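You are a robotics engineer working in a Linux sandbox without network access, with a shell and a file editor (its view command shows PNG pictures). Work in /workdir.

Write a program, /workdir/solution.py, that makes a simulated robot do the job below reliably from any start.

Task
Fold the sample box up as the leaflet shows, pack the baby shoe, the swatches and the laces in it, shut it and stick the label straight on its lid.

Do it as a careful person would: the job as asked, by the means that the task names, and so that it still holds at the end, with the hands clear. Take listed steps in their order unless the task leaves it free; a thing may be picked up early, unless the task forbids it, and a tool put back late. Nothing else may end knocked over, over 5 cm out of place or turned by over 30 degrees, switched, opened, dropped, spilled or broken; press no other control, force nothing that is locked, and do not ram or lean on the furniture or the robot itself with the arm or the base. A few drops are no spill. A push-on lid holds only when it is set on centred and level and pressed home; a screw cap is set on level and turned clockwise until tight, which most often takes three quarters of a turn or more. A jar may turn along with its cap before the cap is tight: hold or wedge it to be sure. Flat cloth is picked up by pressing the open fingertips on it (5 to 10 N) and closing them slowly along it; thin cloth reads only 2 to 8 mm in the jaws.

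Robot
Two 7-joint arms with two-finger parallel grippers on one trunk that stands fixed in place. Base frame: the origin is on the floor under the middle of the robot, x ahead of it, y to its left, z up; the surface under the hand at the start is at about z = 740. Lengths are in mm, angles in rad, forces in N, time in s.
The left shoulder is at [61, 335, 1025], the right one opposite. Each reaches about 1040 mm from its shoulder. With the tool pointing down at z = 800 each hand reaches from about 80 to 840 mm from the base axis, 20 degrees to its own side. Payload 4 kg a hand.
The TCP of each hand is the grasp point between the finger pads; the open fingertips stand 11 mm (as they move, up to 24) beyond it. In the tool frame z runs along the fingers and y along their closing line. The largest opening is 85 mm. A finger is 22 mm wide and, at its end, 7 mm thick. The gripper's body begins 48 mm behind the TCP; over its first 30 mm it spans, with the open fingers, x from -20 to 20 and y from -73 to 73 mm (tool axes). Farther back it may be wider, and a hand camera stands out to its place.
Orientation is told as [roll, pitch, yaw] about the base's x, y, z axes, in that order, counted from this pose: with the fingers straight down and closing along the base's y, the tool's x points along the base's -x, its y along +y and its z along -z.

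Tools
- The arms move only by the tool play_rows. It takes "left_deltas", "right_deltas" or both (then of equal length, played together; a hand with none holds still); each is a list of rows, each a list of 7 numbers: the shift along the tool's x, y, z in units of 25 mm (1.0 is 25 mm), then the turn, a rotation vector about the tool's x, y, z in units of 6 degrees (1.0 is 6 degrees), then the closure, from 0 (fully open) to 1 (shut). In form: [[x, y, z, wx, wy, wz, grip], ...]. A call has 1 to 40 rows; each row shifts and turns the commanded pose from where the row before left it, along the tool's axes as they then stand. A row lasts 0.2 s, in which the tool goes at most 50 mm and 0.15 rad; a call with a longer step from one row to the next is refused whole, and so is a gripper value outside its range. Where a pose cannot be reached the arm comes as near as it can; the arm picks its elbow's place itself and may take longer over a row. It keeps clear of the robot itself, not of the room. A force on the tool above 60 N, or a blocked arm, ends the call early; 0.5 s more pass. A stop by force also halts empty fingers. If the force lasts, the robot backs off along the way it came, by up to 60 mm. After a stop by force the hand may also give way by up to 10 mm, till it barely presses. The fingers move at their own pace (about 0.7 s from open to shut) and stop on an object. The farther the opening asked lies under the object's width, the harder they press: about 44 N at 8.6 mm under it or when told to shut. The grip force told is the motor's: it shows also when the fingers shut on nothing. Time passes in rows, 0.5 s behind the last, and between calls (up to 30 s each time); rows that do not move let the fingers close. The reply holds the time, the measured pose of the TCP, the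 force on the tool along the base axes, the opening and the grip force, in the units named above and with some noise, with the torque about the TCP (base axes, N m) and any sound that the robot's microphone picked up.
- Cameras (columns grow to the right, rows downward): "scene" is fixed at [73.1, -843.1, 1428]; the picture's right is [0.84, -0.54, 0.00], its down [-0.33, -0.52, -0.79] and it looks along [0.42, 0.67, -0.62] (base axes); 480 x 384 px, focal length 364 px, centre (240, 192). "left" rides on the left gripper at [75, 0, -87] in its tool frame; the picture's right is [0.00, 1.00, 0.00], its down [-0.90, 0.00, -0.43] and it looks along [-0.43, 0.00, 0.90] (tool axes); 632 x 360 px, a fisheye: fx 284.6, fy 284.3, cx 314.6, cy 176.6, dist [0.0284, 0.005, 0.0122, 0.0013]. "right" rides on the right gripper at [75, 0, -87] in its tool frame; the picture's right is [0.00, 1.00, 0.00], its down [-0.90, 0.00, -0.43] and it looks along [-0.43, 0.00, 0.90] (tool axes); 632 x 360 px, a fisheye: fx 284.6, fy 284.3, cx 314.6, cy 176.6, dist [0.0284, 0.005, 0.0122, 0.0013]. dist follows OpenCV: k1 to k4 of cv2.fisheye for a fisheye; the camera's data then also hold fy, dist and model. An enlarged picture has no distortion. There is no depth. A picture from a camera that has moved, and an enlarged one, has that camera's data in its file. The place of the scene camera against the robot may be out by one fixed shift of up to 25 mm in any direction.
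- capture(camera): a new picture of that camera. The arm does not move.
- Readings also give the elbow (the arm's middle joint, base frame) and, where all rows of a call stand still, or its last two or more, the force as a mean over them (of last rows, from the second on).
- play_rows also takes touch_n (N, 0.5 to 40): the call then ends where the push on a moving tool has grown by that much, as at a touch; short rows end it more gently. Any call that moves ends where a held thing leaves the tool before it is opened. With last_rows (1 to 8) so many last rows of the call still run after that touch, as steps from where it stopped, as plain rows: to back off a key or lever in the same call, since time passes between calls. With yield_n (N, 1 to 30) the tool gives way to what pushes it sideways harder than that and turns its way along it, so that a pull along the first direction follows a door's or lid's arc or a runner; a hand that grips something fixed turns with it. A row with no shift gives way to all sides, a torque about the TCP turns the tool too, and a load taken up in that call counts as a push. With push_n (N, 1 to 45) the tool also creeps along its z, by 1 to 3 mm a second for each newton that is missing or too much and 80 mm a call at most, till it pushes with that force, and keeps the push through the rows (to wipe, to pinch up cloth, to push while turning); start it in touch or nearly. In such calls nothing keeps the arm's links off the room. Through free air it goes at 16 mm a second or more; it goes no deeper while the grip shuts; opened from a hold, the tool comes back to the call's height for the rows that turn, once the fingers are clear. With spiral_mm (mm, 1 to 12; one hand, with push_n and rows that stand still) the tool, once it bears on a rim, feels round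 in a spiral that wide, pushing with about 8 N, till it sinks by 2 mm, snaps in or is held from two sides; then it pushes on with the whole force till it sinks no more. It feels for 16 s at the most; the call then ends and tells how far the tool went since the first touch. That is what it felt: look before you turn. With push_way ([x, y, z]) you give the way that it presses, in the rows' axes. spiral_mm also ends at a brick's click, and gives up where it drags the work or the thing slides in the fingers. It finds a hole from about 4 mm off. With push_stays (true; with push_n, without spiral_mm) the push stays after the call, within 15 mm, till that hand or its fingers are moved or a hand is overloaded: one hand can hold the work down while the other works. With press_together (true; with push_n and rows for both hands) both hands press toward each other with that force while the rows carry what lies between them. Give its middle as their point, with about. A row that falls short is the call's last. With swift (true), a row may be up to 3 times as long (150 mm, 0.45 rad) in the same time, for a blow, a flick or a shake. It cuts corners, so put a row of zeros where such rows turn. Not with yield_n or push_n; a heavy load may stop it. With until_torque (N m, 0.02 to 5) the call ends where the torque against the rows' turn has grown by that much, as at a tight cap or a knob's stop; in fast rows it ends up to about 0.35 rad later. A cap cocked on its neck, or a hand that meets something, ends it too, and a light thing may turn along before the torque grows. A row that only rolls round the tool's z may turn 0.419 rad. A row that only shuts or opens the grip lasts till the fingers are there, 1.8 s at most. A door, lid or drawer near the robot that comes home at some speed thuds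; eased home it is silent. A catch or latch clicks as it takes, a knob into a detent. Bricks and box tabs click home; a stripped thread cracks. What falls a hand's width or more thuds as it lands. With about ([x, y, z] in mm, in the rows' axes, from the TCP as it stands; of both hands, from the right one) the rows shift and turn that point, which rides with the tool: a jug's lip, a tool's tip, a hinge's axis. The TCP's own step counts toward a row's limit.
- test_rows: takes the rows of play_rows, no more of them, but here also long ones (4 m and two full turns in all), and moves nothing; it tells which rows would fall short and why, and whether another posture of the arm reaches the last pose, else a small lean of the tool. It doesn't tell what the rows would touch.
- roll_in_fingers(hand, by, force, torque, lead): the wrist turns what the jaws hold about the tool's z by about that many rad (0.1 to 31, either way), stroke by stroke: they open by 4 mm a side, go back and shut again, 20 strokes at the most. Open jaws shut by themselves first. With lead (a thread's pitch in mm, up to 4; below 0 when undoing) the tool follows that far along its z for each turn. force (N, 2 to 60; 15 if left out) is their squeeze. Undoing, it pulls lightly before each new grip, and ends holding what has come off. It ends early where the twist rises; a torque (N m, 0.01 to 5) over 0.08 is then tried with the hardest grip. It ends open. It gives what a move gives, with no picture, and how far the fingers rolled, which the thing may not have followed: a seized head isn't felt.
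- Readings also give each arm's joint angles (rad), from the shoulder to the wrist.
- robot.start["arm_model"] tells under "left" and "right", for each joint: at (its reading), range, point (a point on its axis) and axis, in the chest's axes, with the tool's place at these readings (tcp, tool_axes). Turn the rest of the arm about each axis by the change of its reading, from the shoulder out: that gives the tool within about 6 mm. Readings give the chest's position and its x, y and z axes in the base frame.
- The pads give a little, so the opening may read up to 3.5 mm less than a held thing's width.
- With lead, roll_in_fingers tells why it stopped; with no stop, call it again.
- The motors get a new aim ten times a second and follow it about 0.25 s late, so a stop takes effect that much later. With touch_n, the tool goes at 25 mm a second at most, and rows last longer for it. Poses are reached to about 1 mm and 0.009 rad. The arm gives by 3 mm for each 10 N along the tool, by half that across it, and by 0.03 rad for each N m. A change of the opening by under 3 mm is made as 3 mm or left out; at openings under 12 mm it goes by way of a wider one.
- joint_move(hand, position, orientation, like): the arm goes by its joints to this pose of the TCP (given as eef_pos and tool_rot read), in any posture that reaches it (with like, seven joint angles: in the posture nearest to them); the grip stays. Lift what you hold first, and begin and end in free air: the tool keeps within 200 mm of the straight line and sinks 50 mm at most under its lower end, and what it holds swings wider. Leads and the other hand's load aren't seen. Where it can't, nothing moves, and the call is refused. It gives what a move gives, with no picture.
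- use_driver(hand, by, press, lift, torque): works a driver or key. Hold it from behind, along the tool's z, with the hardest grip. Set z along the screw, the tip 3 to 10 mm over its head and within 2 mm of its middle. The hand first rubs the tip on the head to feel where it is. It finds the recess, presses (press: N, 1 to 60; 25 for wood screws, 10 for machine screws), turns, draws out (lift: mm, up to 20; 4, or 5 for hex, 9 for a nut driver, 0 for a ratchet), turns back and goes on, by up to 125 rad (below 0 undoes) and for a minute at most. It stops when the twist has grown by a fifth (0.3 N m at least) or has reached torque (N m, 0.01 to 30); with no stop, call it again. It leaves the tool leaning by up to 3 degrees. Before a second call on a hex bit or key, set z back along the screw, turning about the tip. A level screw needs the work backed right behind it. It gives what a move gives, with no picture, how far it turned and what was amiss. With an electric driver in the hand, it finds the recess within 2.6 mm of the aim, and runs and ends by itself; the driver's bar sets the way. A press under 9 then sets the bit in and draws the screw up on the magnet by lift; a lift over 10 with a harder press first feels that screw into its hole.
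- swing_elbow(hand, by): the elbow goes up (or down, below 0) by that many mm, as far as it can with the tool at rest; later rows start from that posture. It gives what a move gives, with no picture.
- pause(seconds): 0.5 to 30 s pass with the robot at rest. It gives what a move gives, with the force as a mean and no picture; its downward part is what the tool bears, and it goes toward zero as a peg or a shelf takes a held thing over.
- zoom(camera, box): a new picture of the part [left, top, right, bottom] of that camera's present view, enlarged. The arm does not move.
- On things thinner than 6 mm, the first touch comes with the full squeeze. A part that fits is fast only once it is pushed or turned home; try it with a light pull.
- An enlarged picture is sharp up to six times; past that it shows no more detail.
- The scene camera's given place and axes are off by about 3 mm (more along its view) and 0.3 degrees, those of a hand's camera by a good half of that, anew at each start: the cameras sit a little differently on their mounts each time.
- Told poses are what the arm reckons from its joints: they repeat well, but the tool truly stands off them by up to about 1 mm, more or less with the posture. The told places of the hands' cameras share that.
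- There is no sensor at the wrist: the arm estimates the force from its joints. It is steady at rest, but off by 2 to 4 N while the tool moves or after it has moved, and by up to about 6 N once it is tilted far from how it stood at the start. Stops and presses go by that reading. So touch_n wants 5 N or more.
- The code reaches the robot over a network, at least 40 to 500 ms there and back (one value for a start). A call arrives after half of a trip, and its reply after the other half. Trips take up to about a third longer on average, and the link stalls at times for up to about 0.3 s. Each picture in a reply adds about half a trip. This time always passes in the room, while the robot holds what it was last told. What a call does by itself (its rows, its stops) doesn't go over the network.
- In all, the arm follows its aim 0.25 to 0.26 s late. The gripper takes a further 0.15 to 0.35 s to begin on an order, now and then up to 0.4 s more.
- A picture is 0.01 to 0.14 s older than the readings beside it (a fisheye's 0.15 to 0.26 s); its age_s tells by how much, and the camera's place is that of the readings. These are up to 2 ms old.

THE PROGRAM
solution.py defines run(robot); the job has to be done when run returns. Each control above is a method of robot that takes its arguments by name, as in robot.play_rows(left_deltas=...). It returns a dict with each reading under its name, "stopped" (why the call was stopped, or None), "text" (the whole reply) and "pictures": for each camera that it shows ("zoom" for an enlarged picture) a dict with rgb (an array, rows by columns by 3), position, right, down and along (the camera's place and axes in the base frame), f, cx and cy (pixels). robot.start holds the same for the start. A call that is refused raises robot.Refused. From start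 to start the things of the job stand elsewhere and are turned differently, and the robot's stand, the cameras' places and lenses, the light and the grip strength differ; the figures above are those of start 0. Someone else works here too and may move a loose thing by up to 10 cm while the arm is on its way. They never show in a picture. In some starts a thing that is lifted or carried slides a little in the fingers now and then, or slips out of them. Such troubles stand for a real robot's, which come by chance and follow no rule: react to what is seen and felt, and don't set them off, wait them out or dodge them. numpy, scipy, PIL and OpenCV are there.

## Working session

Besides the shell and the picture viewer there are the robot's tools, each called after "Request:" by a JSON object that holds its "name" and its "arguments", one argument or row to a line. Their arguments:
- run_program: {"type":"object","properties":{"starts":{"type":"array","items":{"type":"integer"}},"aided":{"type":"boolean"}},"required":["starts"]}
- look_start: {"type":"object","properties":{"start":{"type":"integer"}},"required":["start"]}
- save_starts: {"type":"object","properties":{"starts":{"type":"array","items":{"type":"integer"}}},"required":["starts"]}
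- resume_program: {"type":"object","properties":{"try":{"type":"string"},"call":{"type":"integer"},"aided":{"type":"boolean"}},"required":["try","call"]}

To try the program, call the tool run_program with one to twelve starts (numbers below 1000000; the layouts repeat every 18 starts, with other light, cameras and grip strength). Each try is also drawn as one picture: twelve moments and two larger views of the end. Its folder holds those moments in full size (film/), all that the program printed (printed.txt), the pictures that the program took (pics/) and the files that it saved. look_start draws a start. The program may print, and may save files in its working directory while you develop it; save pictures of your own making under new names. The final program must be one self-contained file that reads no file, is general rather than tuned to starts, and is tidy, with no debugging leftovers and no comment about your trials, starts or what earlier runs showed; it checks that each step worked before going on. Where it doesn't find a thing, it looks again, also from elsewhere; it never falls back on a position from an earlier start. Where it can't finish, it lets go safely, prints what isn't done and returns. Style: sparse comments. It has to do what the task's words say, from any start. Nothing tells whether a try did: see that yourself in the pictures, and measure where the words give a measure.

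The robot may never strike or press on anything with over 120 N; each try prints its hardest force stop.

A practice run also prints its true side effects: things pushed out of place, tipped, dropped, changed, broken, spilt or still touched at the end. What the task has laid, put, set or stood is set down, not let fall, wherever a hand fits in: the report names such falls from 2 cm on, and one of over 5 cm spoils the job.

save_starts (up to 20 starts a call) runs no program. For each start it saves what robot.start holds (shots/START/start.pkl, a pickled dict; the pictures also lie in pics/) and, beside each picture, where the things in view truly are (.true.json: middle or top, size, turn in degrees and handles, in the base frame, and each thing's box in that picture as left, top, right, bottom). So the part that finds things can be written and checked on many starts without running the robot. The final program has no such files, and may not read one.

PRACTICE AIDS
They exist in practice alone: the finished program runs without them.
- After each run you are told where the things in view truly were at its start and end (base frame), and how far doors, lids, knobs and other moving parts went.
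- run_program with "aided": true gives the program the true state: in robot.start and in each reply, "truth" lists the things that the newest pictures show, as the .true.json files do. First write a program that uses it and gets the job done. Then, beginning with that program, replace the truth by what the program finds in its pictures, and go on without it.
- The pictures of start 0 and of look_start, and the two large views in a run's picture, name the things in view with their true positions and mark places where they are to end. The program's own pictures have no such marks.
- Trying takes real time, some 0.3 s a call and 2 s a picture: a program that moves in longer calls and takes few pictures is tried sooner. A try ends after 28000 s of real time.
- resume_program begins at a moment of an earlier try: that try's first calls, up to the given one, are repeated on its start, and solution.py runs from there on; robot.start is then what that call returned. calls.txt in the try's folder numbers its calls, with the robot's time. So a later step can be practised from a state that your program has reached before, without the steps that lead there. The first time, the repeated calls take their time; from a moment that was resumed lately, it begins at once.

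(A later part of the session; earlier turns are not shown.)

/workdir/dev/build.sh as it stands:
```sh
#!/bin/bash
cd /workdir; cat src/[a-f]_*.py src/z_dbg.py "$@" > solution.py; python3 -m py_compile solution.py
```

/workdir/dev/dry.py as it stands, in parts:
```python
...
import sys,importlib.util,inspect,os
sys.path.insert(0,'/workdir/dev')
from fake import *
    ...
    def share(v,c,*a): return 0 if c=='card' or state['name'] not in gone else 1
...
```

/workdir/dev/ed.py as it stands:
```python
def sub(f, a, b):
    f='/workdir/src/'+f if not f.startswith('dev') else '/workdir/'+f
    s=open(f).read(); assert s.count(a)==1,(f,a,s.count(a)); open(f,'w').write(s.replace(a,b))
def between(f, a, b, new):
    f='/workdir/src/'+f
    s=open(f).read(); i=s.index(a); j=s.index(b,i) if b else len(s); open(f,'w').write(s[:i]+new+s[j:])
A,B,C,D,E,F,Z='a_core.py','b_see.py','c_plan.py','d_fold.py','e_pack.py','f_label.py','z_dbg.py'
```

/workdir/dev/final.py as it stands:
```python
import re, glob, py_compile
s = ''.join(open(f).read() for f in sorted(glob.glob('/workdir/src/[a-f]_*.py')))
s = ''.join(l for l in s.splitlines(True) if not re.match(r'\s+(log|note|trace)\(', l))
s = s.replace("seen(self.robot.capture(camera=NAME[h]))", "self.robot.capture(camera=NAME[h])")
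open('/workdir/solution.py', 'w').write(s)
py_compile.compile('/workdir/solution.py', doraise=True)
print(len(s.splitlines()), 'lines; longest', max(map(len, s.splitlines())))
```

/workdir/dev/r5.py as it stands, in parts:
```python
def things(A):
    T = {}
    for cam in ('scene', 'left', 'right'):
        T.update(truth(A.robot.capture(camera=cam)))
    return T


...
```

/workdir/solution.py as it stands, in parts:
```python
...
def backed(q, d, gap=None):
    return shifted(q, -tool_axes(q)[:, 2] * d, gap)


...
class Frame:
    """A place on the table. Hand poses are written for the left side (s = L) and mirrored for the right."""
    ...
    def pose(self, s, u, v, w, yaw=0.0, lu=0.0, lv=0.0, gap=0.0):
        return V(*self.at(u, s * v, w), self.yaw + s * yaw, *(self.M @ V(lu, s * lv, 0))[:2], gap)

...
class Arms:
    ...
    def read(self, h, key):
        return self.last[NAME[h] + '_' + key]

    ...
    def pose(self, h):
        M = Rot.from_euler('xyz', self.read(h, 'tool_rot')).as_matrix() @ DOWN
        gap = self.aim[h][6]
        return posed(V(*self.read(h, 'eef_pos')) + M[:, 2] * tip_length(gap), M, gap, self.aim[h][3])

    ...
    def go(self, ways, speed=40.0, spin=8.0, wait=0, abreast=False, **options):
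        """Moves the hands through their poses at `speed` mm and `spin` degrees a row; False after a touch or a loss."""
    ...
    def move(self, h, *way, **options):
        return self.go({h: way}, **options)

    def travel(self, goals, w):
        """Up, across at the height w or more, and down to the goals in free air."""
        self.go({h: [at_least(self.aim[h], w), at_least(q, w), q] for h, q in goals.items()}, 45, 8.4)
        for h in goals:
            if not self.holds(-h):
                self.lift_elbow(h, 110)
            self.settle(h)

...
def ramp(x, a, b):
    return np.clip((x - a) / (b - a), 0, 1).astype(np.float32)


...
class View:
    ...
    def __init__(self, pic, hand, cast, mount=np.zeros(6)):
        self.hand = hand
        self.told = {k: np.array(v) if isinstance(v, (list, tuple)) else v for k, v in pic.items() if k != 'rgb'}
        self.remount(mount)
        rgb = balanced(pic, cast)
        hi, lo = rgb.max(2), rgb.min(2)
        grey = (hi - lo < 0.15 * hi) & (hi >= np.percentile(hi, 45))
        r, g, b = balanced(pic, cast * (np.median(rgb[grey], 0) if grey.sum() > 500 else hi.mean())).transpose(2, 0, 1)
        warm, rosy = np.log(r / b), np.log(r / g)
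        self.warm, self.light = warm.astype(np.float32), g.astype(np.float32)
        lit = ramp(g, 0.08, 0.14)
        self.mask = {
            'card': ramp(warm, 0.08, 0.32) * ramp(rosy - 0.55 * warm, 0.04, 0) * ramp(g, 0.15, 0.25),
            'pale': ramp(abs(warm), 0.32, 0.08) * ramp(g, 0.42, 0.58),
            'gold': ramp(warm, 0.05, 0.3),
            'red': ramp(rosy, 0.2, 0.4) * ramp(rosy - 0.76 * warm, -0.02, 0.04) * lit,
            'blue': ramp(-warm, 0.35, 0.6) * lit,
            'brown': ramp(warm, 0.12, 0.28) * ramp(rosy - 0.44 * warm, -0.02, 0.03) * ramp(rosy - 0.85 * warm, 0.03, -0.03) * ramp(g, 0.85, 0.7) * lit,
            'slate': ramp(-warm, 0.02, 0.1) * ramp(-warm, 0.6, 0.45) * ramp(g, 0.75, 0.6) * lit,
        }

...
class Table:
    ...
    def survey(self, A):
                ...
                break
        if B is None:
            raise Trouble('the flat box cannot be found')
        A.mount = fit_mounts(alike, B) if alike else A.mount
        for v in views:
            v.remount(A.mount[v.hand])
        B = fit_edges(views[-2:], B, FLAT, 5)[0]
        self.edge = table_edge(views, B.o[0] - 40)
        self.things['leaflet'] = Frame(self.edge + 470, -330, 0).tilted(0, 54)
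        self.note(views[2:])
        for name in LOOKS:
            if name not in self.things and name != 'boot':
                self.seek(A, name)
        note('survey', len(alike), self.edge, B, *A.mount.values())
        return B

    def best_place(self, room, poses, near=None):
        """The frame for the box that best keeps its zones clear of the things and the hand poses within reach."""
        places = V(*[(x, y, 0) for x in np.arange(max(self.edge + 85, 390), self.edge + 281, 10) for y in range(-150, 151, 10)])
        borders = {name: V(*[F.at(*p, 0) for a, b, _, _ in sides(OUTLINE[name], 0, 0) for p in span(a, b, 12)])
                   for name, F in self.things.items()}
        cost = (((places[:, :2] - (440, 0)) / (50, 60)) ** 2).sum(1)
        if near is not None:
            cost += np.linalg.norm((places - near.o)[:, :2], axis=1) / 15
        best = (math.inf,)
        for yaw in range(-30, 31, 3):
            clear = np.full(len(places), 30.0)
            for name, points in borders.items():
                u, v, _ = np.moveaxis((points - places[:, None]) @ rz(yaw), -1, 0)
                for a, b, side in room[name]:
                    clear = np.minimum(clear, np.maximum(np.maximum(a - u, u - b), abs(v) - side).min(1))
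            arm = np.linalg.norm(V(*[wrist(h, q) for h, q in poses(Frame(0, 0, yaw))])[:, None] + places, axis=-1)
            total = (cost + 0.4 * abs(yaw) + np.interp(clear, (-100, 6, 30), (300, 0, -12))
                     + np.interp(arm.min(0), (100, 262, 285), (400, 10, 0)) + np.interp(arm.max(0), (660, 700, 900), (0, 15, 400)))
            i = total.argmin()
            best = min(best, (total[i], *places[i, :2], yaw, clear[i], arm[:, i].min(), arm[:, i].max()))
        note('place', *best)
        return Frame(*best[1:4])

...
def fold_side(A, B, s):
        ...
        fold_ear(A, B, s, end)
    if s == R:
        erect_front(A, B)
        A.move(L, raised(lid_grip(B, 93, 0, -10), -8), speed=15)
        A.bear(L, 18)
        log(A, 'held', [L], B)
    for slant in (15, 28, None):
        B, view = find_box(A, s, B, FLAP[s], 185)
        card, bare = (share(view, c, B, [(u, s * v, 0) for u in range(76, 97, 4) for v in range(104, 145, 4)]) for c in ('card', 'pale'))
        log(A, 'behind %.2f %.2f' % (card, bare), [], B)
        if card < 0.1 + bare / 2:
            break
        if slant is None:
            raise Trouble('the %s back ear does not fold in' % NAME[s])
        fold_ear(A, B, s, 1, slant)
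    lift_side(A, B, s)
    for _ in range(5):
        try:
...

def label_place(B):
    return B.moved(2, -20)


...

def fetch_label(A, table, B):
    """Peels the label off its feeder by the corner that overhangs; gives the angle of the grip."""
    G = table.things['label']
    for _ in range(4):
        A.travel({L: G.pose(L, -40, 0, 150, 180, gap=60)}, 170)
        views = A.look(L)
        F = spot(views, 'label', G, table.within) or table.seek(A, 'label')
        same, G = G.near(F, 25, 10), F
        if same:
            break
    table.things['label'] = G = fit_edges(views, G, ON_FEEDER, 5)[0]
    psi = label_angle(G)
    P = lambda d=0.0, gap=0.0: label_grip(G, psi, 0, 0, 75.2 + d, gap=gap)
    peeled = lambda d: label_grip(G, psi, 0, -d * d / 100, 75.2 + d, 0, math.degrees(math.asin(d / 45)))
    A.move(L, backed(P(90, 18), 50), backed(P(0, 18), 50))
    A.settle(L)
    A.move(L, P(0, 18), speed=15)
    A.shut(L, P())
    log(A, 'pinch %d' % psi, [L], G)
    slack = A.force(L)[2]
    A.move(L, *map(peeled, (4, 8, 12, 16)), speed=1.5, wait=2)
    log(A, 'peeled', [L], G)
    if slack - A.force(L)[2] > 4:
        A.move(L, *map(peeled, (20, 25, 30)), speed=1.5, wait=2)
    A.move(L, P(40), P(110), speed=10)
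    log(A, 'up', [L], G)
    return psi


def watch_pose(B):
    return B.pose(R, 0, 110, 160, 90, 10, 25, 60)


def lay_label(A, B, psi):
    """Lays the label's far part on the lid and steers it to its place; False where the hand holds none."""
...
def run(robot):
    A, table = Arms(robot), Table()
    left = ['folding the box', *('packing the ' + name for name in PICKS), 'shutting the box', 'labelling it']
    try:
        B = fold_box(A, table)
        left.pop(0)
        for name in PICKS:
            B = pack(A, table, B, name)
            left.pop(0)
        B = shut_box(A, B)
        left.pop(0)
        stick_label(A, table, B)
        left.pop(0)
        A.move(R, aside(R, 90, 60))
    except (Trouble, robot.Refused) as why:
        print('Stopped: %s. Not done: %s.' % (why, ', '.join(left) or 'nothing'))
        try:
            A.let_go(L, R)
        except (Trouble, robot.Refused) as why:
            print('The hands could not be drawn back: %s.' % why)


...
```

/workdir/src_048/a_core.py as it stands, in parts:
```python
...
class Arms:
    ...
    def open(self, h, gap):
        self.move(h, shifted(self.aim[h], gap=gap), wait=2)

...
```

```bash
cd /workdir; python3 - <<'PY'
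import sys; sys.path.insert(0,'/workdir/dev')
from ed import *
sub(F,"A.travel({L: G.pose(L, -40, 0, 150, 180, gap=60)}, 170)","A.travel({L: G.pose(L, -18, 0, 160, 180, gap=60)}, 170)")
sub(F,"    A.move(L, backed(P(90, 18), 50), backed(P(0, 18), 50))\n","    A.go({L: [backed(P(90, 18), 50), backed(P(0, 18), 50)], R: [watch_pose(B)]})\n")
sub(F,'''def watch_pose(B):
    return B.pose(R, 0, 110, 160, 90, 10, 25, 60)


''','')
sub(F,'''def fetch_label(''','''def watch_pose(B):
    return B.pose(R, 0, 110, 160, 90, 10, 25, 60)


def fetch_label(''')
sub(F,"def label_place(B):\n","def label_place(B):\n    \"\"\"Right of the lid's middle, as the leaflet shows it.\"\"\"\n")
sub(F,"    except (Trouble, robot.Refused) as why:\n        print('Stopped","    except Exception as why:\n        print('Stopped")
sub(B,"""            'brown': ramp(warm, 0.12, 0.28) * ramp(rosy - 0.44 * warm, -0.02, 0.03) * ramp(rosy - 0.85 * warm, 0.03, -0.03) * ramp(g, 0.85, 0.7) * lit,
""","""            'brown': (ramp(warm, 0.12, 0.28) * ramp(rosy - 0.44 * warm, -0.02, 0.03) * ramp(rosy - 0.85 * warm, 0.03, -0.03)
                      * ramp(g, 0.85, 0.7) * lit),
""")
sub(C,"best = min(best, (total[i], *places[i, :2], yaw, clear[i], arm[:, i].min(), arm[:, i].max()))","best = min(best, (total[i], *places[i, :2], yaw))")
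sub(C,"return Frame(*best[1:4])","return Frame(*best[1:])")
sub(C,"        self.things['leaflet'] = Frame(","        # The back right of the table is left to the leaflet.\n        self.things['leaflet'] = Frame(")
sub(D,"""        card, bare = (share(view, c, B, [(u, s * v, 0) for u in range(76, 97, 4) for v in range(104, 145, 4)]) for c in ('card', 'pale'))
""","""        behind = [(u, s * v, 0) for u in range(76, 97, 4) for v in range(104, 145, 4)]
        card, bare = (share(view, colour, B, behind) for colour in ('card', 'pale'))
""")
PY
python3 dev/final.py; cat > dev/unused.py <<'PY'
import ast
t=ast.parse(open('/workdir/solution.py').read())
loads=lambda n:{x.id for x in ast.walk(n) if isinstance(x,ast.Name) and isinstance(x.ctx,ast.Load)}
allload=loads(t)|{x.attr for x in ast.walk(t) if isinstance(x,ast.Attribute)}
for n in ast.walk(t):
    if isinstance(n,(ast.FunctionDef,ast.ClassDef)) and n.name not in allload and not n.name.startswith('__'): print('unused def',n.name)
    if isinstance(n,ast.FunctionDef):
        st={x.id for x in ast.walk(n) if isinstance(x,ast.Name) and isinstance(x.ctx,ast.Store)}|{a.arg for a in n.args.args}
        u=st-loads(n)-{'_','self'}
        if u: print(n.name,u)
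for n in t.body:
    if isinstance(n,ast.Assign):
        for x in ast.walk(n):
            if isinstance(x,ast.Name) and isinstance(x.ctx,ast.Store) and x.id not in allload: print('const',x.id)
    if isinstance(n,(ast.Import,ast.ImportFrom)):
        for a in n.names:
            if (a.asname or a.name) not in allload: print('import',a.name)
import builtins
defs={x.id for x in ast.walk(t) if isinstance(x,ast.Name) and isinstance(x.ctx,ast.Store)}|{n.name for n in ast.walk(t) if isinstance(n,(ast.FunctionDef,ast.ClassDef,ast.ExceptHandler))}|{a.arg for a in ast.walk(t) if isinstance(a,ast.arg)}|{a.asname or a.name for a in ast.walk(t) if isinstance(a,ast.alias)}|set(dir(builtins))
print('undefined',loads(t)-defs)
PY
python3 dev/unused.py; cat dev/dry.py | head -70
```

```text
1445 lines; longest 135
unused def run
undefined set()
"""Kinematic dry run of solution.py with mocked vision. usage: dry.py start..."""
import sys,importlib.util,inspect,os
sys.path.insert(0,'/workdir/dev')
from fake import *
import p1
from multiprocessing import Pool
H={'baby shoe':44,'swatches':17,'laces':18,'boot':70,'label':75}
BOOT={1:(483,-408),2:(433,-458),3:(433,-408),4:(433,-458),6:(583,-458),7:(433,-508),9:(433,-358),10:(583,-408),11:(483,-508),12:(483,-358),13:(433,-558),15:(483,-458),16:(483,-408)}
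def hand(p,M,g):
    tip=p+M[:,2]*np.interp(g,[0,21,42,64,85],[23.8,23.5,21.6,17.6,10.8]); P=[]
    for s,x,y in ((0,11,g/2+6.5),(15,11,g/2+13),(33,13,g/2+20),(51,15,g/2+32),(70,18,(g/2+32+62+g*.15)/2),(90,20,62+g*.15),(130,32,32),(200,32,32),(270,32,32),(333,32,32)):
        P+=[(a*x,b*y,-s) for a in(-1,0,1) for b in(-1,1)]
    P+=[(x,y,-s) for x in(58,92,-58) for y in(-20,20) for s in(96,139)]
    return tip+np.array(P)@M.T
def one(n):
    sp=importlib.util.spec_from_file_location('sol','/workdir/solution.py'); m=importlib.util.module_from_spec(sp); sp.loader.exec_module(m)
    T=p1.scene(n); th={}
    for k in ('baby shoe','swatches','laces','boot','feeder'):
        try: F=p1.tf(T,k); th['label' if k=='feeder' else k]=m.Frame(*F.o[:2],F.yaw)
        except KeyError: th[k]=m.Frame(*BOOT[n],0)
    b=T['sample box']; B0=m.Frame(*b['centre'][:2],wrap(b['yaw']+90))
    msgs={}; gone=set()
    def where():
        fs=[f for f in inspect.stack() if f.filename.endswith('solution.py') and f.function not in('go','move','travel','jaws','shut','press','<genexpr>','bear')]
        return '%s:%d'%(fs[0].function,fs[0].lineno)
    def say(kind,val,extra=''):
        k=(where(),kind)
        if k not in msgs or val<msgs[k][0]: msgs[k]=(val,extra)
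    class F2(Fake):
        def play_rows(s,**kw):
            hs=[h for h in s.K if kw.get(h+'_deltas')]; N=len(kw[hs[0]+'_deltas']); w=where()
            for i in range(N):
                for h in hs:
                    p,M=s.P[h]; r=V(*kw[h+'_deltas'][i])
                    assert np.linalg.norm(r[:3])<=2.0 and np.linalg.norm(r[3:6])*math.radians(6)<=0.15 and 0<=r[6]<=1,r
                    p=p+M@r[:3]*25; M=M@turn(r[3:6],6); s.g[h]=85*(1-r[6]); s.P[h]=(p,M)
                    s.q[h],e,a=s.K[h].ik(p,M,s.q[h],1,15)
                    if e+a*3>3: say(h[0]+' short',-round(e+a*3),str(np.degrees(s.q[h]).astype(int).tolist()))
                    P=hand(p,M,s.g[h])
                    for k,F in th.items():
                        if k in gone or (w.startswith('pick') and k==state['name']): continue
                        o=m.OUTLINE[k]; q=F.local(P)
                        for lo,hi,top in ([(o.min(0),o.max(0),H[k])] if not(k=='label' and w.startswith('fetch')) else [((-14,-60),(96,60),75)]):
                            d=np.maximum(np.maximum(lo-q[:,:2],q[:,:2]-hi).max(1),q[:,2]-top).min()
                            if d<6: say(h[0]+' hits '+k,round(d))
                    if P[18:,2].min()<745: say(h[0]+' table',round(P[18:,2].min()-740))
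                (P,r),(Q,u)=s.body('left'),s.body('right')
                d=np.linalg.norm(P[:,None]-Q[None],axis=-1)-r[:,None]-u[None]
                if d.min()<NEAR: say('near',int(d.min()),str(tuple(map(int,np.unravel_index(d.argmin(),d.shape)))))
            s.t+=N*0.2+0.7; s.n+=1
            return s.reply('heard: click, click')
    state={'name':None}
    m.out=lambda s:None; m.log=lambda *a,**k:None; m.trace=lambda A:None; places=[]
    m.note=lambda *a: places.append(np.round(a[2:]).astype(int).tolist()) if a[0]=='place' else grips.append([int(a[1][3]),int(a[2]),int(a[3])]) if a[0]=='grip' else None; grips=[]
    m.Arms.look=lambda A,*h:[m.View.__new__(m.View) for _ in h]
    class VV:
        def __init__(s,*a): s.hand=a[1] if a else 1
        def remount(s,m): pass
    m.View=VV; m.Arms.look=lambda A,*hs:[VV(0,h) for h in hs]
    m.spot_blank=lambda v:B0; m.edge_marks=lambda *a:[range(200)]; m.fit_mounts=lambda *a:{1:0,-1:0}; m.fit_edges=lambda v,F,*a:(F,0)
    m.table_edge=lambda *a:th['boot'].o[0]-205-50*(n in(8,13,4,11) and {8:1}.get(n,0)); m.spot=lambda v,name,*a,**k:th[name]; m.spot_shape=lambda v,F,*a:F
    m.Arms.holds=lambda A,h:A.aim[h][6]==0; m.Arms.bear=lambda *a:None; m.Arms.lift_elbow=lambda *a:None
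    def width(A,h):
        f=inspect.stack()[1].function
        return {'baby shoe':33,'swatches':66,'laces':76}[state['name']] if f in('pick','stow') else 6 if f=='fold_wing' else min(85,A.read(h,'gripper_width'))
    m.Arms.width=width
    def share(v,c,*a): return 0 if c=='card' or state['name'] not in gone else 1
    m.share=share
    pack0,pick0=m.pack,m.pick
    def pack(A,t,B,name): state['name']=name; return pack0(A,t,B,name)
```

```bash
cd /workdir; dev/build.sh; cd dev; NEAR=12 OMP_NUM_THREADS=1 python3 dry.py 0 1 6 7 9 10 12 2>&1 | cut -c1-170 | tail -24
```

```text
== 0 t482 calls 189 [[460, -130, 0], [390, -140, -12]] psi 75 [[-222, 0, 32], [-14, 0, 35], [-14, 0, 35], [52, 0, 49]]
== 1 t472 calls 189 [[520, 40, 24], [480, 30, 0]] psi 80 [[-80, 0, 41], [-8, 0, 52], [-8, 0, 34], [79, 0, 65]]
== 6 t480 calls 189 [[463, 10, 0], [463, 10, -6]] psi 65 [[-194, -12, 14], [-26, 0, 93], [-26, 0, 23], [96, 0, 59]]
== 7 t479 calls 189 [[460, -60, 9], [460, -60, -9]] psi 60 [[-211, 0, 38], [-3, 0, 95], [-3, -12, 8], [39, 0, 61]]
   stick_label:1457 l short -18 [-7, 35, -18, 145, -123, 52, 88]
== 9 t474 calls 189 [[440, 30, 0], [460, 60, 0]] psi 80 [[-104, 0, 81], [-103, 0, 27], [-103, -12, 4], [11, -12, 32]]
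== 10 t475 calls 189 [[463, 70, -12], [523, 110, -12]] psi 45 [[-169, 0, 39], [-78, 0, 29], [-78, 0, 29], [80, 0, 27]]
   peel:784 l hits laces 5 
   peel:788 l hits laces 4 
   stick_label:1457 l short -6 [-29, 38, -9, 145, -107, 55, 96]
== 12 t473 calls 189 [[450, 20, 6], [430, 50, -3]] psi 80 [[-101, 0, 19], [-17, 0, 55], [-17, 0, 55], [67, 0, 153]]
```

Request:
{"name": "run_program", "arguments": {
  "starts": [451,452,453,454,455,456,460,463,464,465,466,467],
  "aided": true
}}

```text
start 451: the program ran to its end; ended at 593 s after 296 calls; force stops 0; side effects: none; picture: runs/079_start451/film.png
truly, at the start (base frame, mm): sample box middle [467.0, 71.0, 741.0], turned -92.0 degrees; baby shoe middle [435.0, -240.0, 762.0], turned 10.0 degrees; sample box inside top [471.0, 71.0, 743.0], turned -92.0 degrees; swatches middle [554.0, -245.0, 748.0], turned -8.0 degrees; laces middle [346.0, 261.0, 749.0], turned 169.0 degrees; label middle [607.0, 314.0, 815.0], turned -95.0 degrees; sample box right inner wall middle [459.0, -131.0, 741.0], turned to 0.0 degrees (shut 90.0, open 0.0); sample box right wall top middle [461.0, -94.0, 741.0], turned to 0.0 degrees (shut 90.0, open 0.0); sample box right back ear middle [559.0, -51.0, 741.0], turned to 0.0 degrees (shut 90.0, open 0.0); sample box right outer wall middle [462.0, -57.0, 741.0], turned to 0.0 degrees (shut 90.0, open 0.0); sample box right lid wing middle [658.0, -44.0, 741.0], turned to 0.0 degrees (shut 90.0, open 0.0); sample box right front ear middle [366.0, -44.0, 741.0], turned to -0.0 degrees (shut 90.0, open 0.0); sample box back wall middle [565.0, 67.0, 741.0], turned to -0.0 degrees (shut 90.0, open 0.0); sample box left front ear middle [375.0, 193.0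, 741.0], turned to -0.0 degrees (shut 90.0, open 0.0); sample box left outer wall middle [472.0, 198.0, 741.0], turned to 0.0 degrees (shut 90.0, open 0.0); sample box left wall top middle [473.0, 235.0, 741.0], turned to 0.0 degrees (shut 90.0, open 0.0)
truly, at the end (base frame, mm): label middle [499.0, 16.0, 809.0], turned -92.0 degrees; football boot middle [483.0, -408.0, 775.0], turned 90.0 degrees; label feeder middle [644.0, 311.0, 777.0], turned -95.0 degrees; sample box left wall top middle [497.0, 129.0, 810.0], turned to 83.0 degrees (shut 90.0, open 0.0); sample box left outer wall middle [497.0, 132.0, 776.0], turned to 89.6 degrees (shut 90.0, open 0.0); sample box left inner wall middle [497.0, 125.0, 777.0], turned to 96.3 degrees (shut 90.0, open 0.0); sample box left lid wing middle [497.0, 115.0, 782.0], turned to 103.1 degrees (shut 90.0, open 0.0); leaflet middle [780.0, -317.0, 873.0], turned -89.0 degrees; sample box right wall top middle [493.0, -51.0, 810.0], turned to 77.3 degrees (shut 90.0, open 0.0); sample box lid middle [495.0, 39.0, 807.0], turned to 91.1 degrees (shut 90.0, open 0.0); sample box right outer wall middle [493.0, -55.0, 776.0], turned to 89.7 degrees (shut 90.0, open 0.0); sample box right inner wall middle [493.0, -48.0, 777.0], turned to 101.9 degrees (shut 90.0, open 0.0); sample box back wall middle [558.0, 37.0, 776.0], turned to 91.1 degrees (shut 90.0, open 0.0); sample box front wall middle [430.0, 40.0, 775.0], turned to 89.3 degrees (shut 90.0, open 0.0)
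truly, parts that move: sample box right inner wall turns from 90 (shut) to 0 (open) degrees: 0 at the start, 0 to 133.2 on the way, 101.9 at the end; sample box right wall top turns from 90 (shut) to 0 (open) degrees: 0 at the start, 0 to 85.8 on the way, 77.3 at the end; sample box right back ear turns from 90 (shut) to 0 (open) degrees: 0 at the start, -1.9 to 172 on the way, 89.6 at the end; sample box right outer wall turns from 90 (shut) to 0 (open) degrees: 0 at the start, -1.8 to 90.5 on the way, 89.7 at the end; sample box right lid wing turns from 90 (shut) to 0 (open) degrees: 0 at the start, -1.8 to 172 on the way, 101.7 at the end; sample box right front ear turns from 90 (shut) to 0 (open) degrees: -0 at the start, -8 to 167.6 on the way, 89.6 at the end; sample box back wall turns from 90 (shut) to 0 (open) degrees: -0 at the start, -0.6 to 135.9 on the way, 91.1 at the end; sample box left front ear turns from 90 (shut) to 0 (open) degrees: -0 at the start, -0 to 171.7 on the way, 89.6 at the end

start 452: the program ran to its end; ended at 593 s after 281 calls; force stops 0; side effects: none; picture: runs/079_start452/film.png
truly, at the start (base frame, mm): sample box middle [400.0, 37.0, 741.0], turned -74.0 degrees; baby shoe middle [383.0, -278.0, 762.0], turned -141.0 degrees; sample box inside top [404.0, 38.0, 743.0], turned -74.0 degrees; swatches middle [564.0, -266.0, 748.0], turned -74.0 degrees; laces middle [315.0, 320.0, 749.0], turned -136.0 degrees; label middle [536.0, 310.0, 815.0], turned -62.0 degrees; label feeder middle [569.0, 327.0, 777.0], turned -62.0 degrees; sample box left lid wing middle [558.0, 194.0, 741.0], turned to 0.0 degrees (shut 90.0, open 0.0); sample box right wall top middle [445.0, -122.0, 741.0],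 turned to 0.0 degrees (shut 90.0, open 0.0); sample box right inner wall middle [455.0, -157.0, 741.0], turned to 0.0 degrees (shut 90.0, open 0.0); sample box left back ear middle [460.0, 178.0, 741.0], turned to 0.0 degrees (shut 90.0, open 0.0); sample box right outer wall middle [435.0, -86.0, 741.0], turned to 0.0 degrees (shut 90.0, open 0.0); sample box right front ear middle [339.0, -104.0, 741.0], turned to -0.0 degrees (shut 90.0, open 0.0); sample box left inner wall middle [344.0, 231.0, 741.0], turned to 0.0 degrees (shut 90.0, open 0.0); sample box right back ear middle [525.0, -51.0, 741.0], turned to 0.0 degrees (shut 90.0, open 0.0); sample box left wall top middle [355.0, 195.0, 741.0], turned to 0.0 degrees (shut 90.0, open 0.0)
truly, at the end (base frame, mm): label middle [460.0, -7.0, 809.0], turned -88.0 degrees; label feeder middle [569.0, 327.0, 777.0], turned -62.0 degrees; football boot middle [433.0, -458.0, 775.0], turned 90.0 degrees; leaflet middle [739.0, -375.0, 873.0], turned -90.0 degrees; sample box left wall top middle [454.0, 105.0, 810.0], turned to 84.3 degrees (shut 90.0, open 0.0); sample box left outer wall middle [454.0, 108.0, 776.0], turned to 89.6 degrees (shut 90.0, open 0.0); sample box right wall top middle [460.0, -76.0, 810.0], turned to 81.8 degrees (shut 90.0, open 0.0); sample box left inner wall middle [454.0, 101.0, 777.0], turned to 95.1 degrees (shut 90.0, open 0.0); sample box left lid wing middle [455.0, 91.0, 782.0], turned to 103.1 degrees (shut 90.0, open 0.0); sample box right outer wall middle [461.0, -79.0, 776.0], turned to 89.7 degrees (shut 90.0, open 0.0); sample box right inner wall middle [460.0, -72.0, 777.0], turned to 97.5 degrees (shut 90.0, open 0.0); sample box lid middle [457.0, 14.0, 807.0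], turned to 91.0 degrees (shut 90.0, open 0.0); sample box back wall middle [520.0, 17.0, 776.0], turned to 91.1 degrees (shut 90.0, open 0.0); shoe jack middle [475.0, -699.0, 793.0], turned -180.0 degrees; sample box front wall middle [393.0, 12.0, 775.0], turned to 89.3 degrees (shut 90.0, open 0.0)
truly, parts that move: sample box left lid wing turns from 90 (shut) to 0 (open) degrees: 0 at the start, -1.4 to 172 on the way, 103.1 at the end; sample box right wall top turns from 90 (shut) to 0 (open) degrees: 0 at the start, 0 to 89.4 on the way, 81.8 at the end; sample box right inner wall turns from 90 (shut) to 0 (open) degrees: 0 at the start, 0 to 134.6 on the way, 97.5 at the end; sample box left back ear turns from 90 (shut) to 0 (open) degrees: 0 at the start, 0 to 172 on the way, 89.6 at the end; sample box right outer wall turns from 90 (shut) to 0 (open) degrees: 0 at the start, -1.8 to 90.5 on the way, 89.7 at the end; sample box right front ear turns from 90 (shut) to 0 (open) degrees: -0 at the start, -10.2 to 167.3 on the way, 89.6 at the end; sample box left inner wall turns from 90 (shut) to 0 (open) degrees: 0 at the start, 0 to 136.1 on the way, 95.1 at the end; sample box right back ear turns from 90 (shut) to 0 (open) degrees: 0 at the start, 0 to 172 on the way, 89.6 at the end

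start 453: the program ran to its end; ended at 589 s after 282 calls; force stops 0; side effects: none; picture: runs/079_start453/film.png
truly, at the start (base frame, mm): sample box middle [384.0, -5.0, 741.0], turned -86.0 degrees; baby shoe middle [252.0, -309.0, 762.0], turned 159.0 degrees; sample box inside top [388.0, -5.0, 743.0], turned -86.0 degrees; swatches middle [540.0, -271.0, 748.0], turned 115.0 degrees; laces middle [423.0, 364.0, 749.0], turned 156.0 degrees; label middle [555.0, 222.0, 815.0], turned -67.0 degrees; sample box right outer wall middle [392.0, -132.0, 741.0], turned to 0.0 degrees (shut 90.0, open 0.0); sample box right wall top middle [395.0, -169.0, 741.0], turned to 0.0 degrees (shut 90.0, open 0.0); sample box right back ear middle [488.0, -117.0, 741.0], turned to 0.0 degrees (shut 90.0, open 0.0); sample box right inner wall middle [397.0, -206.0, 741.0], turned to 0.0 degrees (shut 90.0, open 0.0); sample box left back ear middle [474.0, 120.0, 741.0], turned to 0.0 degrees (shut 90.0, open 0.0); sample box left wall top middle [374.0, 160.0, 741.0], turned to 0.0 degrees (shut 90.0, open 0.0); sample box left outer wall middle [377.0, 122.0, 741.0], turned to 0.0 degrees (shut 90.0, open 0.0); sample box left inner wall middle [372.0, 196.0, 741.0], turned to 0.0 degrees (shut 90.0, open 0.0); label feeder middle [589.0, 236.0, 777.0], turned -67.0 degrees; sample box right front ear middle [295.0, -129.0, 741.0], turned to -0.0 degrees (shut 90.0, open 0.0)
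truly, at the end (base frame, mm): label middle [390.0, -40.0, 809.0], turned -106.0 degrees; label feeder middle [589.0, 236.0, 777.0], turned -67.0 degrees; football boot middle [433.0, -458.0, 775.0], turned 90.0 degrees; leaflet middle [748.0, -372.0, 873.0], turned -89.0 degrees; sample box right wall top middle [369.0, -107.0, 810.0], turned to 83.5 degrees (shut 90.0, open 0.0); sample box right outer wall middle [368.0, -110.0, 776.0], turned to 89.6 degrees (shut 90.0, open 0.0); sample box right inner wall middle [370.0, -103.0, 777.0], turned to 95.8 degrees (shut 90.0, open 0.0); sample box left wall top middle [419.0, 66.0, 810.0], turned to 79.5 degrees (shut 90.0, open 0.0); sample box right lid wing middle [373.0, -94.0, 782.0], turned to 101.5 degrees (shut 90.0, open 0.0); sample box left outer wall middle [419.0, 70.0, 776.0], turned to 89.7 degrees (shut 90.0, open 0.0); sample box left inner wall middle [418.0, 63.0, 777.0], turned to 99.8 degrees (shut 90.0, open 0.0); sample box back wall middle [455.0, -38.0, 776.0], turned to 91.0 degrees (shut 90.0, open 0.0); sample box lid middle [394.0, -20.0, 807.0], turned to 91.1 degrees (shut 90.0, open 0.0); shoe jack middle [475.0, -699.0, 793.0], turned -180.0 degrees; sample box front wall middle [332.0, -3.0, 775.0], turned to 89.4 degrees (shut 90.0, open 0.0)
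truly, parts that move: sample box right outer wall turns from 90 (shut) to 0 (open) degrees: 0 at the start, -1.8 to 90.5 on the way, 89.6 at the end; sample box right wall top turns from 90 (shut) to 0 (open) degrees: 0 at the start, -0.2 to 87.3 on the way, 83.5 at the end; sample box right back ear turns from 90 (shut) to 0 (open) degrees: 0 at the start, 0 to 172 on the way, 89.6 at the end; sample box right inner wall turns from 90 (shut) to 0 (open) degrees: 0 at the start, 0 to 130.9 on the way, 95.8 at the end; sample box left back ear turns from 90 (shut) to 0 (open) degrees: 0 at the start, 0 to 172 on the way, 89.6 at the end; sample box left wall top turns from 90 (shut) to 0 (open) degrees: 0 at the start, 0 to 87.2 on the way, 79.5 at the end; sample box left outer wall turns from 90 (shut) to 0 (open) degrees: 0 at the start, -0.1 to 90.5 on the way, 89.7 at the end; sample box left inner wall turns from 90 (shut) to 0 (open) degrees: 0 at the start, 0 to 136.3 on the way, 99.8 at the end

start 454: the program ran to its end; ended at 638 s after 280 calls; force stops 0; side effects: none; picture: runs/079_start454/film.png
truly, at the start (base frame, mm): sample box middle [404.0, -1.0, 741.0], turned -58.0 degrees; baby shoe middle [358.0, -312.0, 762.0], turned -43.0 degrees; sample box inside top [407.0, 1.0, 743.0], turned -58.0 degrees; swatches middle [500.0, -304.0, 748.0], turned -75.0 degrees; laces middle [352.0, 358.0, 749.0], turned 72.0 degrees; label middle [502.0, 319.0, 815.0], turned -71.0 degrees; sample box right inner wall middle [510.0, -172.0, 741.0], turned to 0.0 degrees (shut 90.0, open 0.0); sample box right wall top middle [491.0, -141.0, 741.0], turned to 0.0 degrees (shut 90.0, open 0.0); sample box right outer wall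 middle [471.0, -109.0, 741.0], turned to 0.0 degrees (shut 90.0, open 0.0); sample box right back ear middle [549.0, -51.0, 741.0], turned to 0.0 degrees (shut 90.0, open 0.0); sample box right front ear middle [384.0, -153.0, 741.0], turned to -0.0 degrees (shut 90.0, open 0.0); sample box right lid wing middle [627.0, 11.0, 741.0], turned to 0.0 degrees (shut 90.0, open 0.0); sample box back wall middle [488.0, 51.0, 741.0], turned to -0.0 degrees (shut 90.0, open 0.0); leaflet middle [734.0, -361.0, 873.0], turned -92.0 degrees; sample box front wall middle [321.0, -52.0, 741.0], turned to 0.0 degrees (shut 90.0, open 0.0); sample box left back ear middle [424.0, 151.0, 741.0], turned to 0.0 degrees (shut 90.0, open 0.0)
truly, at the end (base frame, mm): label middle [480.0, -32.0, 809.0], turned -88.0 degrees; label feeder middle [537.0, 331.0, 777.0], turned -71.0 degrees; football boot middle [433.0, -458.0, 775.0], turned 90.0 degrees; leaflet middle [734.0, -361.0, 873.0], turned -92.0 degrees; sample box right wall top middle [478.0, -105.0, 810.0], turned to 84.6 degrees (shut 90.0, open 0.0); sample box right outer wall middle [478.0, -108.0, 776.0], turned to 89.6 degrees (shut 90.0, open 0.0); sample box right inner wall middle [478.0, -101.0, 777.0], turned to 94.8 degrees (shut 90.0, open 0.0); sample box right lid wing middle [478.0, -92.0, 782.0], turned to 101.9 degrees (shut 90.0, open 0.0); sample box left wall top middle [473.0, 75.0, 810.0], turned to 81.1 degrees (shut 90.0, open 0.0); sample box left outer wall middle [472.0, 78.0, 776.0], turned to 89.7 degrees (shut 90.0, open 0.0); sample box left inner wall middle [473.0, 71.0, 777.0], turned to 98.2 degrees (shut 90.0, open 0.0); sample box left lid wing middle [473.0, 61.0, 782.0], turned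 to 103.2 degrees (shut 90.0, open 0.0); sample box lid middle [476.0, -15.0, 807.0], turned to 91.1 degrees (shut 90.0, open 0.0); sample box back wall middle [539.0, -13.0, 776.0], turned to 91.1 degrees (shut 90.0, open 0.0); sample box front wall middle [411.0, -17.0, 775.0], turned to 89.3 degrees (shut 90.0, open 0.0); shoe jack middle [475.0, -699.0, 793.0], turned -180.0 degrees
truly, parts that move: sample box right inner wall turns from 90 (shut) to 0 (open) degrees: 0 at the start, 0 to 134.4 on the way, 94.8 at the end; sample box right wall top turns from 90 (shut) to 0 (open) degrees: 0 at the start, -0.3 to 88 on the way, 84.6 at the end; sample box right outer wall turns from 90 (shut) to 0 (open) degrees: 0 at the start, -1.8 to 90.5 on the way, 89.6 at the end; sample box right back ear turns from 90 (shut) to 0 (open) degrees: 0 at the start, 0 to 172 on the way, 89.6 at the end; sample box right front ear turns from 90 (shut) to 0 (open) degrees: -0 at the start, -10.9 to 166.4 on the way, 89.6 at the end; sample box right lid wing turns from 90 (shut) to 0 (open) degrees: 0 at the start, -5.2 to 172 on the way, 101.9 at the end; sample box back wall turns from 90 (shut) to 0 (open) degrees: -0 at the start, -0.8 to 132 on the way, 91.1 at the end; sample box front wall turns from 90 (shut) to 0 (open) degrees: 0 at the start, 0 to 141.6 on the way, 89.3 at the end

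start 455: the program ran to its end; ended at 584 s after 279 calls; force stops 0; side effects: none; picture: runs/079_start455/film.png
truly, at the start (base frame, mm): sample box middle [510.0, 13.0, 741.0], turned -109.0 degrees; baby shoe middle [479.0, -330.0, 762.0], turned 98.0 degrees; sample box inside top [514.0, 12.0, 743.0], turned -109.0 degrees; swatches middle [622.0, -310.0, 748.0], turned -54.0 degrees; laces middle [457.0, 311.0, 749.0], turned 53.0 degrees; label middle [546.0, 346.0, 815.0], turned -74.0 degrees; sample box right inner wall middle [444.0, -177.0, 741.0], turned to 0.0 degrees (shut 90.0, open 0.0); sample box right wall top middle [456.0, -143.0, 741.0], turned to 0.0 degrees (shut 90.0, open 0.0); sample box right back ear middle [562.0, -131.0, 741.0], turned to 0.0 degrees (shut 90.0, open 0.0); sample box right outer wall middle [468.0, -107.0, 741.0], turned to 0.0 degrees (shut 90.0, open 0.0); sample box right lid wing middle [659.0, -153.0, 741.0], turned to 0.0 degrees (shut 90.0, open 0.0); sample box left front ear middle [458.0, 157.0, 741.0], turned to -0.0 degrees (shut 90.0, open 0.0); label feeder middle [581.0, 356.0, 777.0], turned -74.0 degrees; sample box left inner wall middle [577.0, 203.0, 741.0], turned to 0.0 degrees (shut 90.0, open 0.0); sample box left wall top middle [565.0, 169.0, 741.0], turned to 0.0 degrees (shut 90.0, open 0.0); sample box right front ear middle [380.0, -67.0, 741.0], turned to -0.0 degrees (shut 90.0, open 0.0)
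truly, at the end (base frame, mm): label middle [470.0, -21.0, 809.0], turned -89.0 degrees; label feeder middle [581.0, 356.0, 777.0], turned -74.0 degrees; football boot middle [583.0, -458.0, 775.0], turned 90.0 degrees; sample box right wall top middle [466.0, -90.0, 810.0], turned to 84.3 degrees (shut 90.0, open 0.0); sample box left wall top middle [463.0, 90.0, 810.0], turned to 82.6 degrees (shut 90.0, open 0.0); sample box right outer wall middle [466.0, -94.0, 776.0], turned to 89.6 degrees (shut 90.0, open 0.0); sample box right inner wall middle [466.0, -87.0, 777.0], turned to 95.1 degrees (shut 90.0, open 0.0); sample box left outer wall middle [463.0, 93.0, 776.0], turned to 89.6 degrees (shut 90.0, open 0.0); sample box right lid wing middle [467.0, -77.0, 782.0], turned to 101.7 degrees (shut 90.0, open 0.0); sample box left inner wall middle [463.0, 86.0, 777.0], turned to 96.7 degrees (shut 90.0, open 0.0); sample box left lid wing middle [463.0, 76.0, 782.0], turned to 103.2 degrees (shut 90.0, open 0.0); sample box lid middle [465.0, 0.0, 807.0], turned to 91.1 degrees (shut 90.0, open 0.0); sample box back wall middle [528.0, 1.0, 776.0], turned to 91.1 degrees (shut 90.0, open 0.0); leaflet middle [889.0, -375.0, 873.0], turned -90.0 degrees; sample box front wall middle [400.0, -2.0, 775.0], turned to 89.3 degrees (shut 90.0, open 0.0); shoe jack middle [625.0, -699.0, 793.0], turned -180.0 degrees
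truly, parts that move: sample box right inner wall turns from 90 (shut) to 0 (open) degrees: 0 at the start, 0 to 132.7 on the way, 95.1 at the end; sample box right wall top turns from 90 (shut) to 0 (open) degrees: 0 at the start, -0.3 to 89.7 on the way, 84.3 at the end; sample box right back ear turns from 90 (shut) to 0 (open) degrees: 0 at the start, 0 to 172 on the way, 89.6 at the end; sample box right outer wall turns from 90 (shut) to 0 (open) degrees: 0 at the start, -1.7 to 90.4 on the way, 89.6 at the end; sample box right lid wing turns from 90 (shut) to 0 (open) degrees: 0 at the start, -1.3 to 172 on the way, 101.7 at the end; sample box left front ear turns from 90 (shut) to 0 (open) degrees: -0 at the start, -0 to 171.9 on the way, 89.6 at the end; sample box left inner wall turns from 90 (shut) to 0 (open) degrees: 0 at the start, 0 to 134.4 on the way, 96.7 at the end; sample box left wall top turns from 90 (shut) to 0 (open) degrees: 0 at the start, 0 to 88.1 on the way, 82.6 at the end

start 456: the program ran to its end; ended at 404 s after 221 calls; force stops 0; side effects: none; picture: runs/079_start456/film.png
truly, at the start (base frame, mm): sample box middle [490.0, -49.0, 741.0], turned -69.0 degrees; baby shoe middle [459.0, -343.0, 762.0], turned 76.0 degrees; sample box inside top [493.0, -48.0, 743.0], turned -69.0 degrees; swatches middle [716.0, -307.0, 748.0], turned 154.0 degrees; laces middle [569.0, 400.0, 749.0], turned 6.0 degrees; label middle [738.0, 260.0, 815.0], turned -95.0 degrees; sample box right front ear middle [443.0, -195.0, 741.0], turned to -0.0 degrees (shut 90.0, open 0.0); sample box right inner wall middle [563.0, -237.0, 741.0], turned to 0.0 degrees (shut 90.0, open 0.0); sample box right wall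 top middle [550.0, -203.0, 741.0], turned to 0.0 degrees (shut 90.0, open 0.0); sample box right outer wall middle [536.0, -168.0, 741.0], turned to 0.0 degrees (shut 90.0, open 0.0); sample box left wall top middle [430.0, 104.0, 741.0], turned to 0.0 degrees (shut 90.0, open 0.0); sample box left inner wall middle [416.0, 138.0, 741.0], turned to 0.0 degrees (shut 90.0, open 0.0); sample box left outer wall middle [443.0, 69.0, 741.0], turned to 0.0 degrees (shut 90.0, open 0.0); sample box left back ear middle [537.0, 96.0, 741.0], turned to 0.0 degrees (shut 90.0, open 0.0); sample box left front ear middle [356.0, 26.0, 741.0], turned to -0.0 degrees (shut 90.0, open 0.0); sample box front wall middle [399.0, -85.0, 741.0], turned to 0.0 degrees (shut 90.0, open 0.0)
truly, at the end (base frame, mm): sample box middle [477.0, -28.0, 742.0], turned -68.0 degrees; baby shoe middle [459.0, -343.0, 762.0], turned 76.0 degrees; sample box inside top [481.0, -26.0, 743.0], turned -68.0 degrees; swatches middle [716.0, -307.0, 748.0], turned 154.0 degrees; laces middle [569.0, 400.0, 749.0], turned 6.0 degrees; label middle [738.0, 260.0, 815.0], turned -95.0 degrees; sample box front wall middle [387.0, -64.0, 747.0], turned to 10.2 degrees (shut 90.0, open 0.0); sample box right front ear middle [432.0, -174.0, 747.0], turned to -0.0 degrees (shut 90.0, open 0.0); sample box right outer wall middle [525.0, -146.0, 742.0], turned to 0.1 degrees (shut 90.0, open 0.0); sample box left front ear middle [343.0, 46.0, 747.0], turned to -0.0 degrees (shut 90.0, open 0.0); sample box right wall top middle [539.0, -180.0, 742.0], turned to -0.1 degrees (shut 90.0, open 0.0); sample box right inner wall middle [553.0, -215.0, 742.0], turned to -0.1 degrees (shut 90.0, open 0.0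); sample box left outer wall middle [429.0, 90.0, 742.0], turned to 0.2 degrees (shut 90.0, open 0.0); sample box back wall middle [568.0, 9.0, 742.0], turned to 0.0 degrees (shut 90.0, open 0.0); sample box right back ear middle [611.0, -101.0, 742.0], turned to 0.2 degrees (shut 90.0, open 0.0); sample box left wall top middle [415.0, 125.0, 742.0], turned to -0.1 degrees (shut 90.0, open 0.0)
truly, parts that move: sample box right front ear turns from 90 (shut) to 0 (open) degrees: -0 at the start, -0 to -0 on the way, -0 at the end; sample box right inner wall turns from 90 (shut) to 0 (open) degrees: 0 at the start, -0.1 to 0 on the way, -0.1 at the end; sample box right wall top turns from 90 (shut) to 0 (open) degrees: 0 at the start, -0.1 to 0 on the way, -0.1 at the end; sample box right outer wall turns from 90 (shut) to 0 (open) degrees: 0 at the start, 0 to 0.5 on the way, 0.1 at the end; sample box left wall top turns from 90 (shut) to 0 (open) degrees: 0 at the start, -0.1 to 0 on the way, -0.1 at the end; sample box left inner wall turns from 90 (shut) to 0 (open) degrees: 0 at the start, -0.1 to 0 on the way, -0.1 at the end; sample box left outer wall turns from 90 (shut) to 0 (open) degrees: 0 at the start, 0 to 0.5 on the way, 0.2 at the end; sample box left back ear turns from 90 (shut) to 0 (open) degrees: 0 at the start, 0 to 0 on the way, 0 at the end
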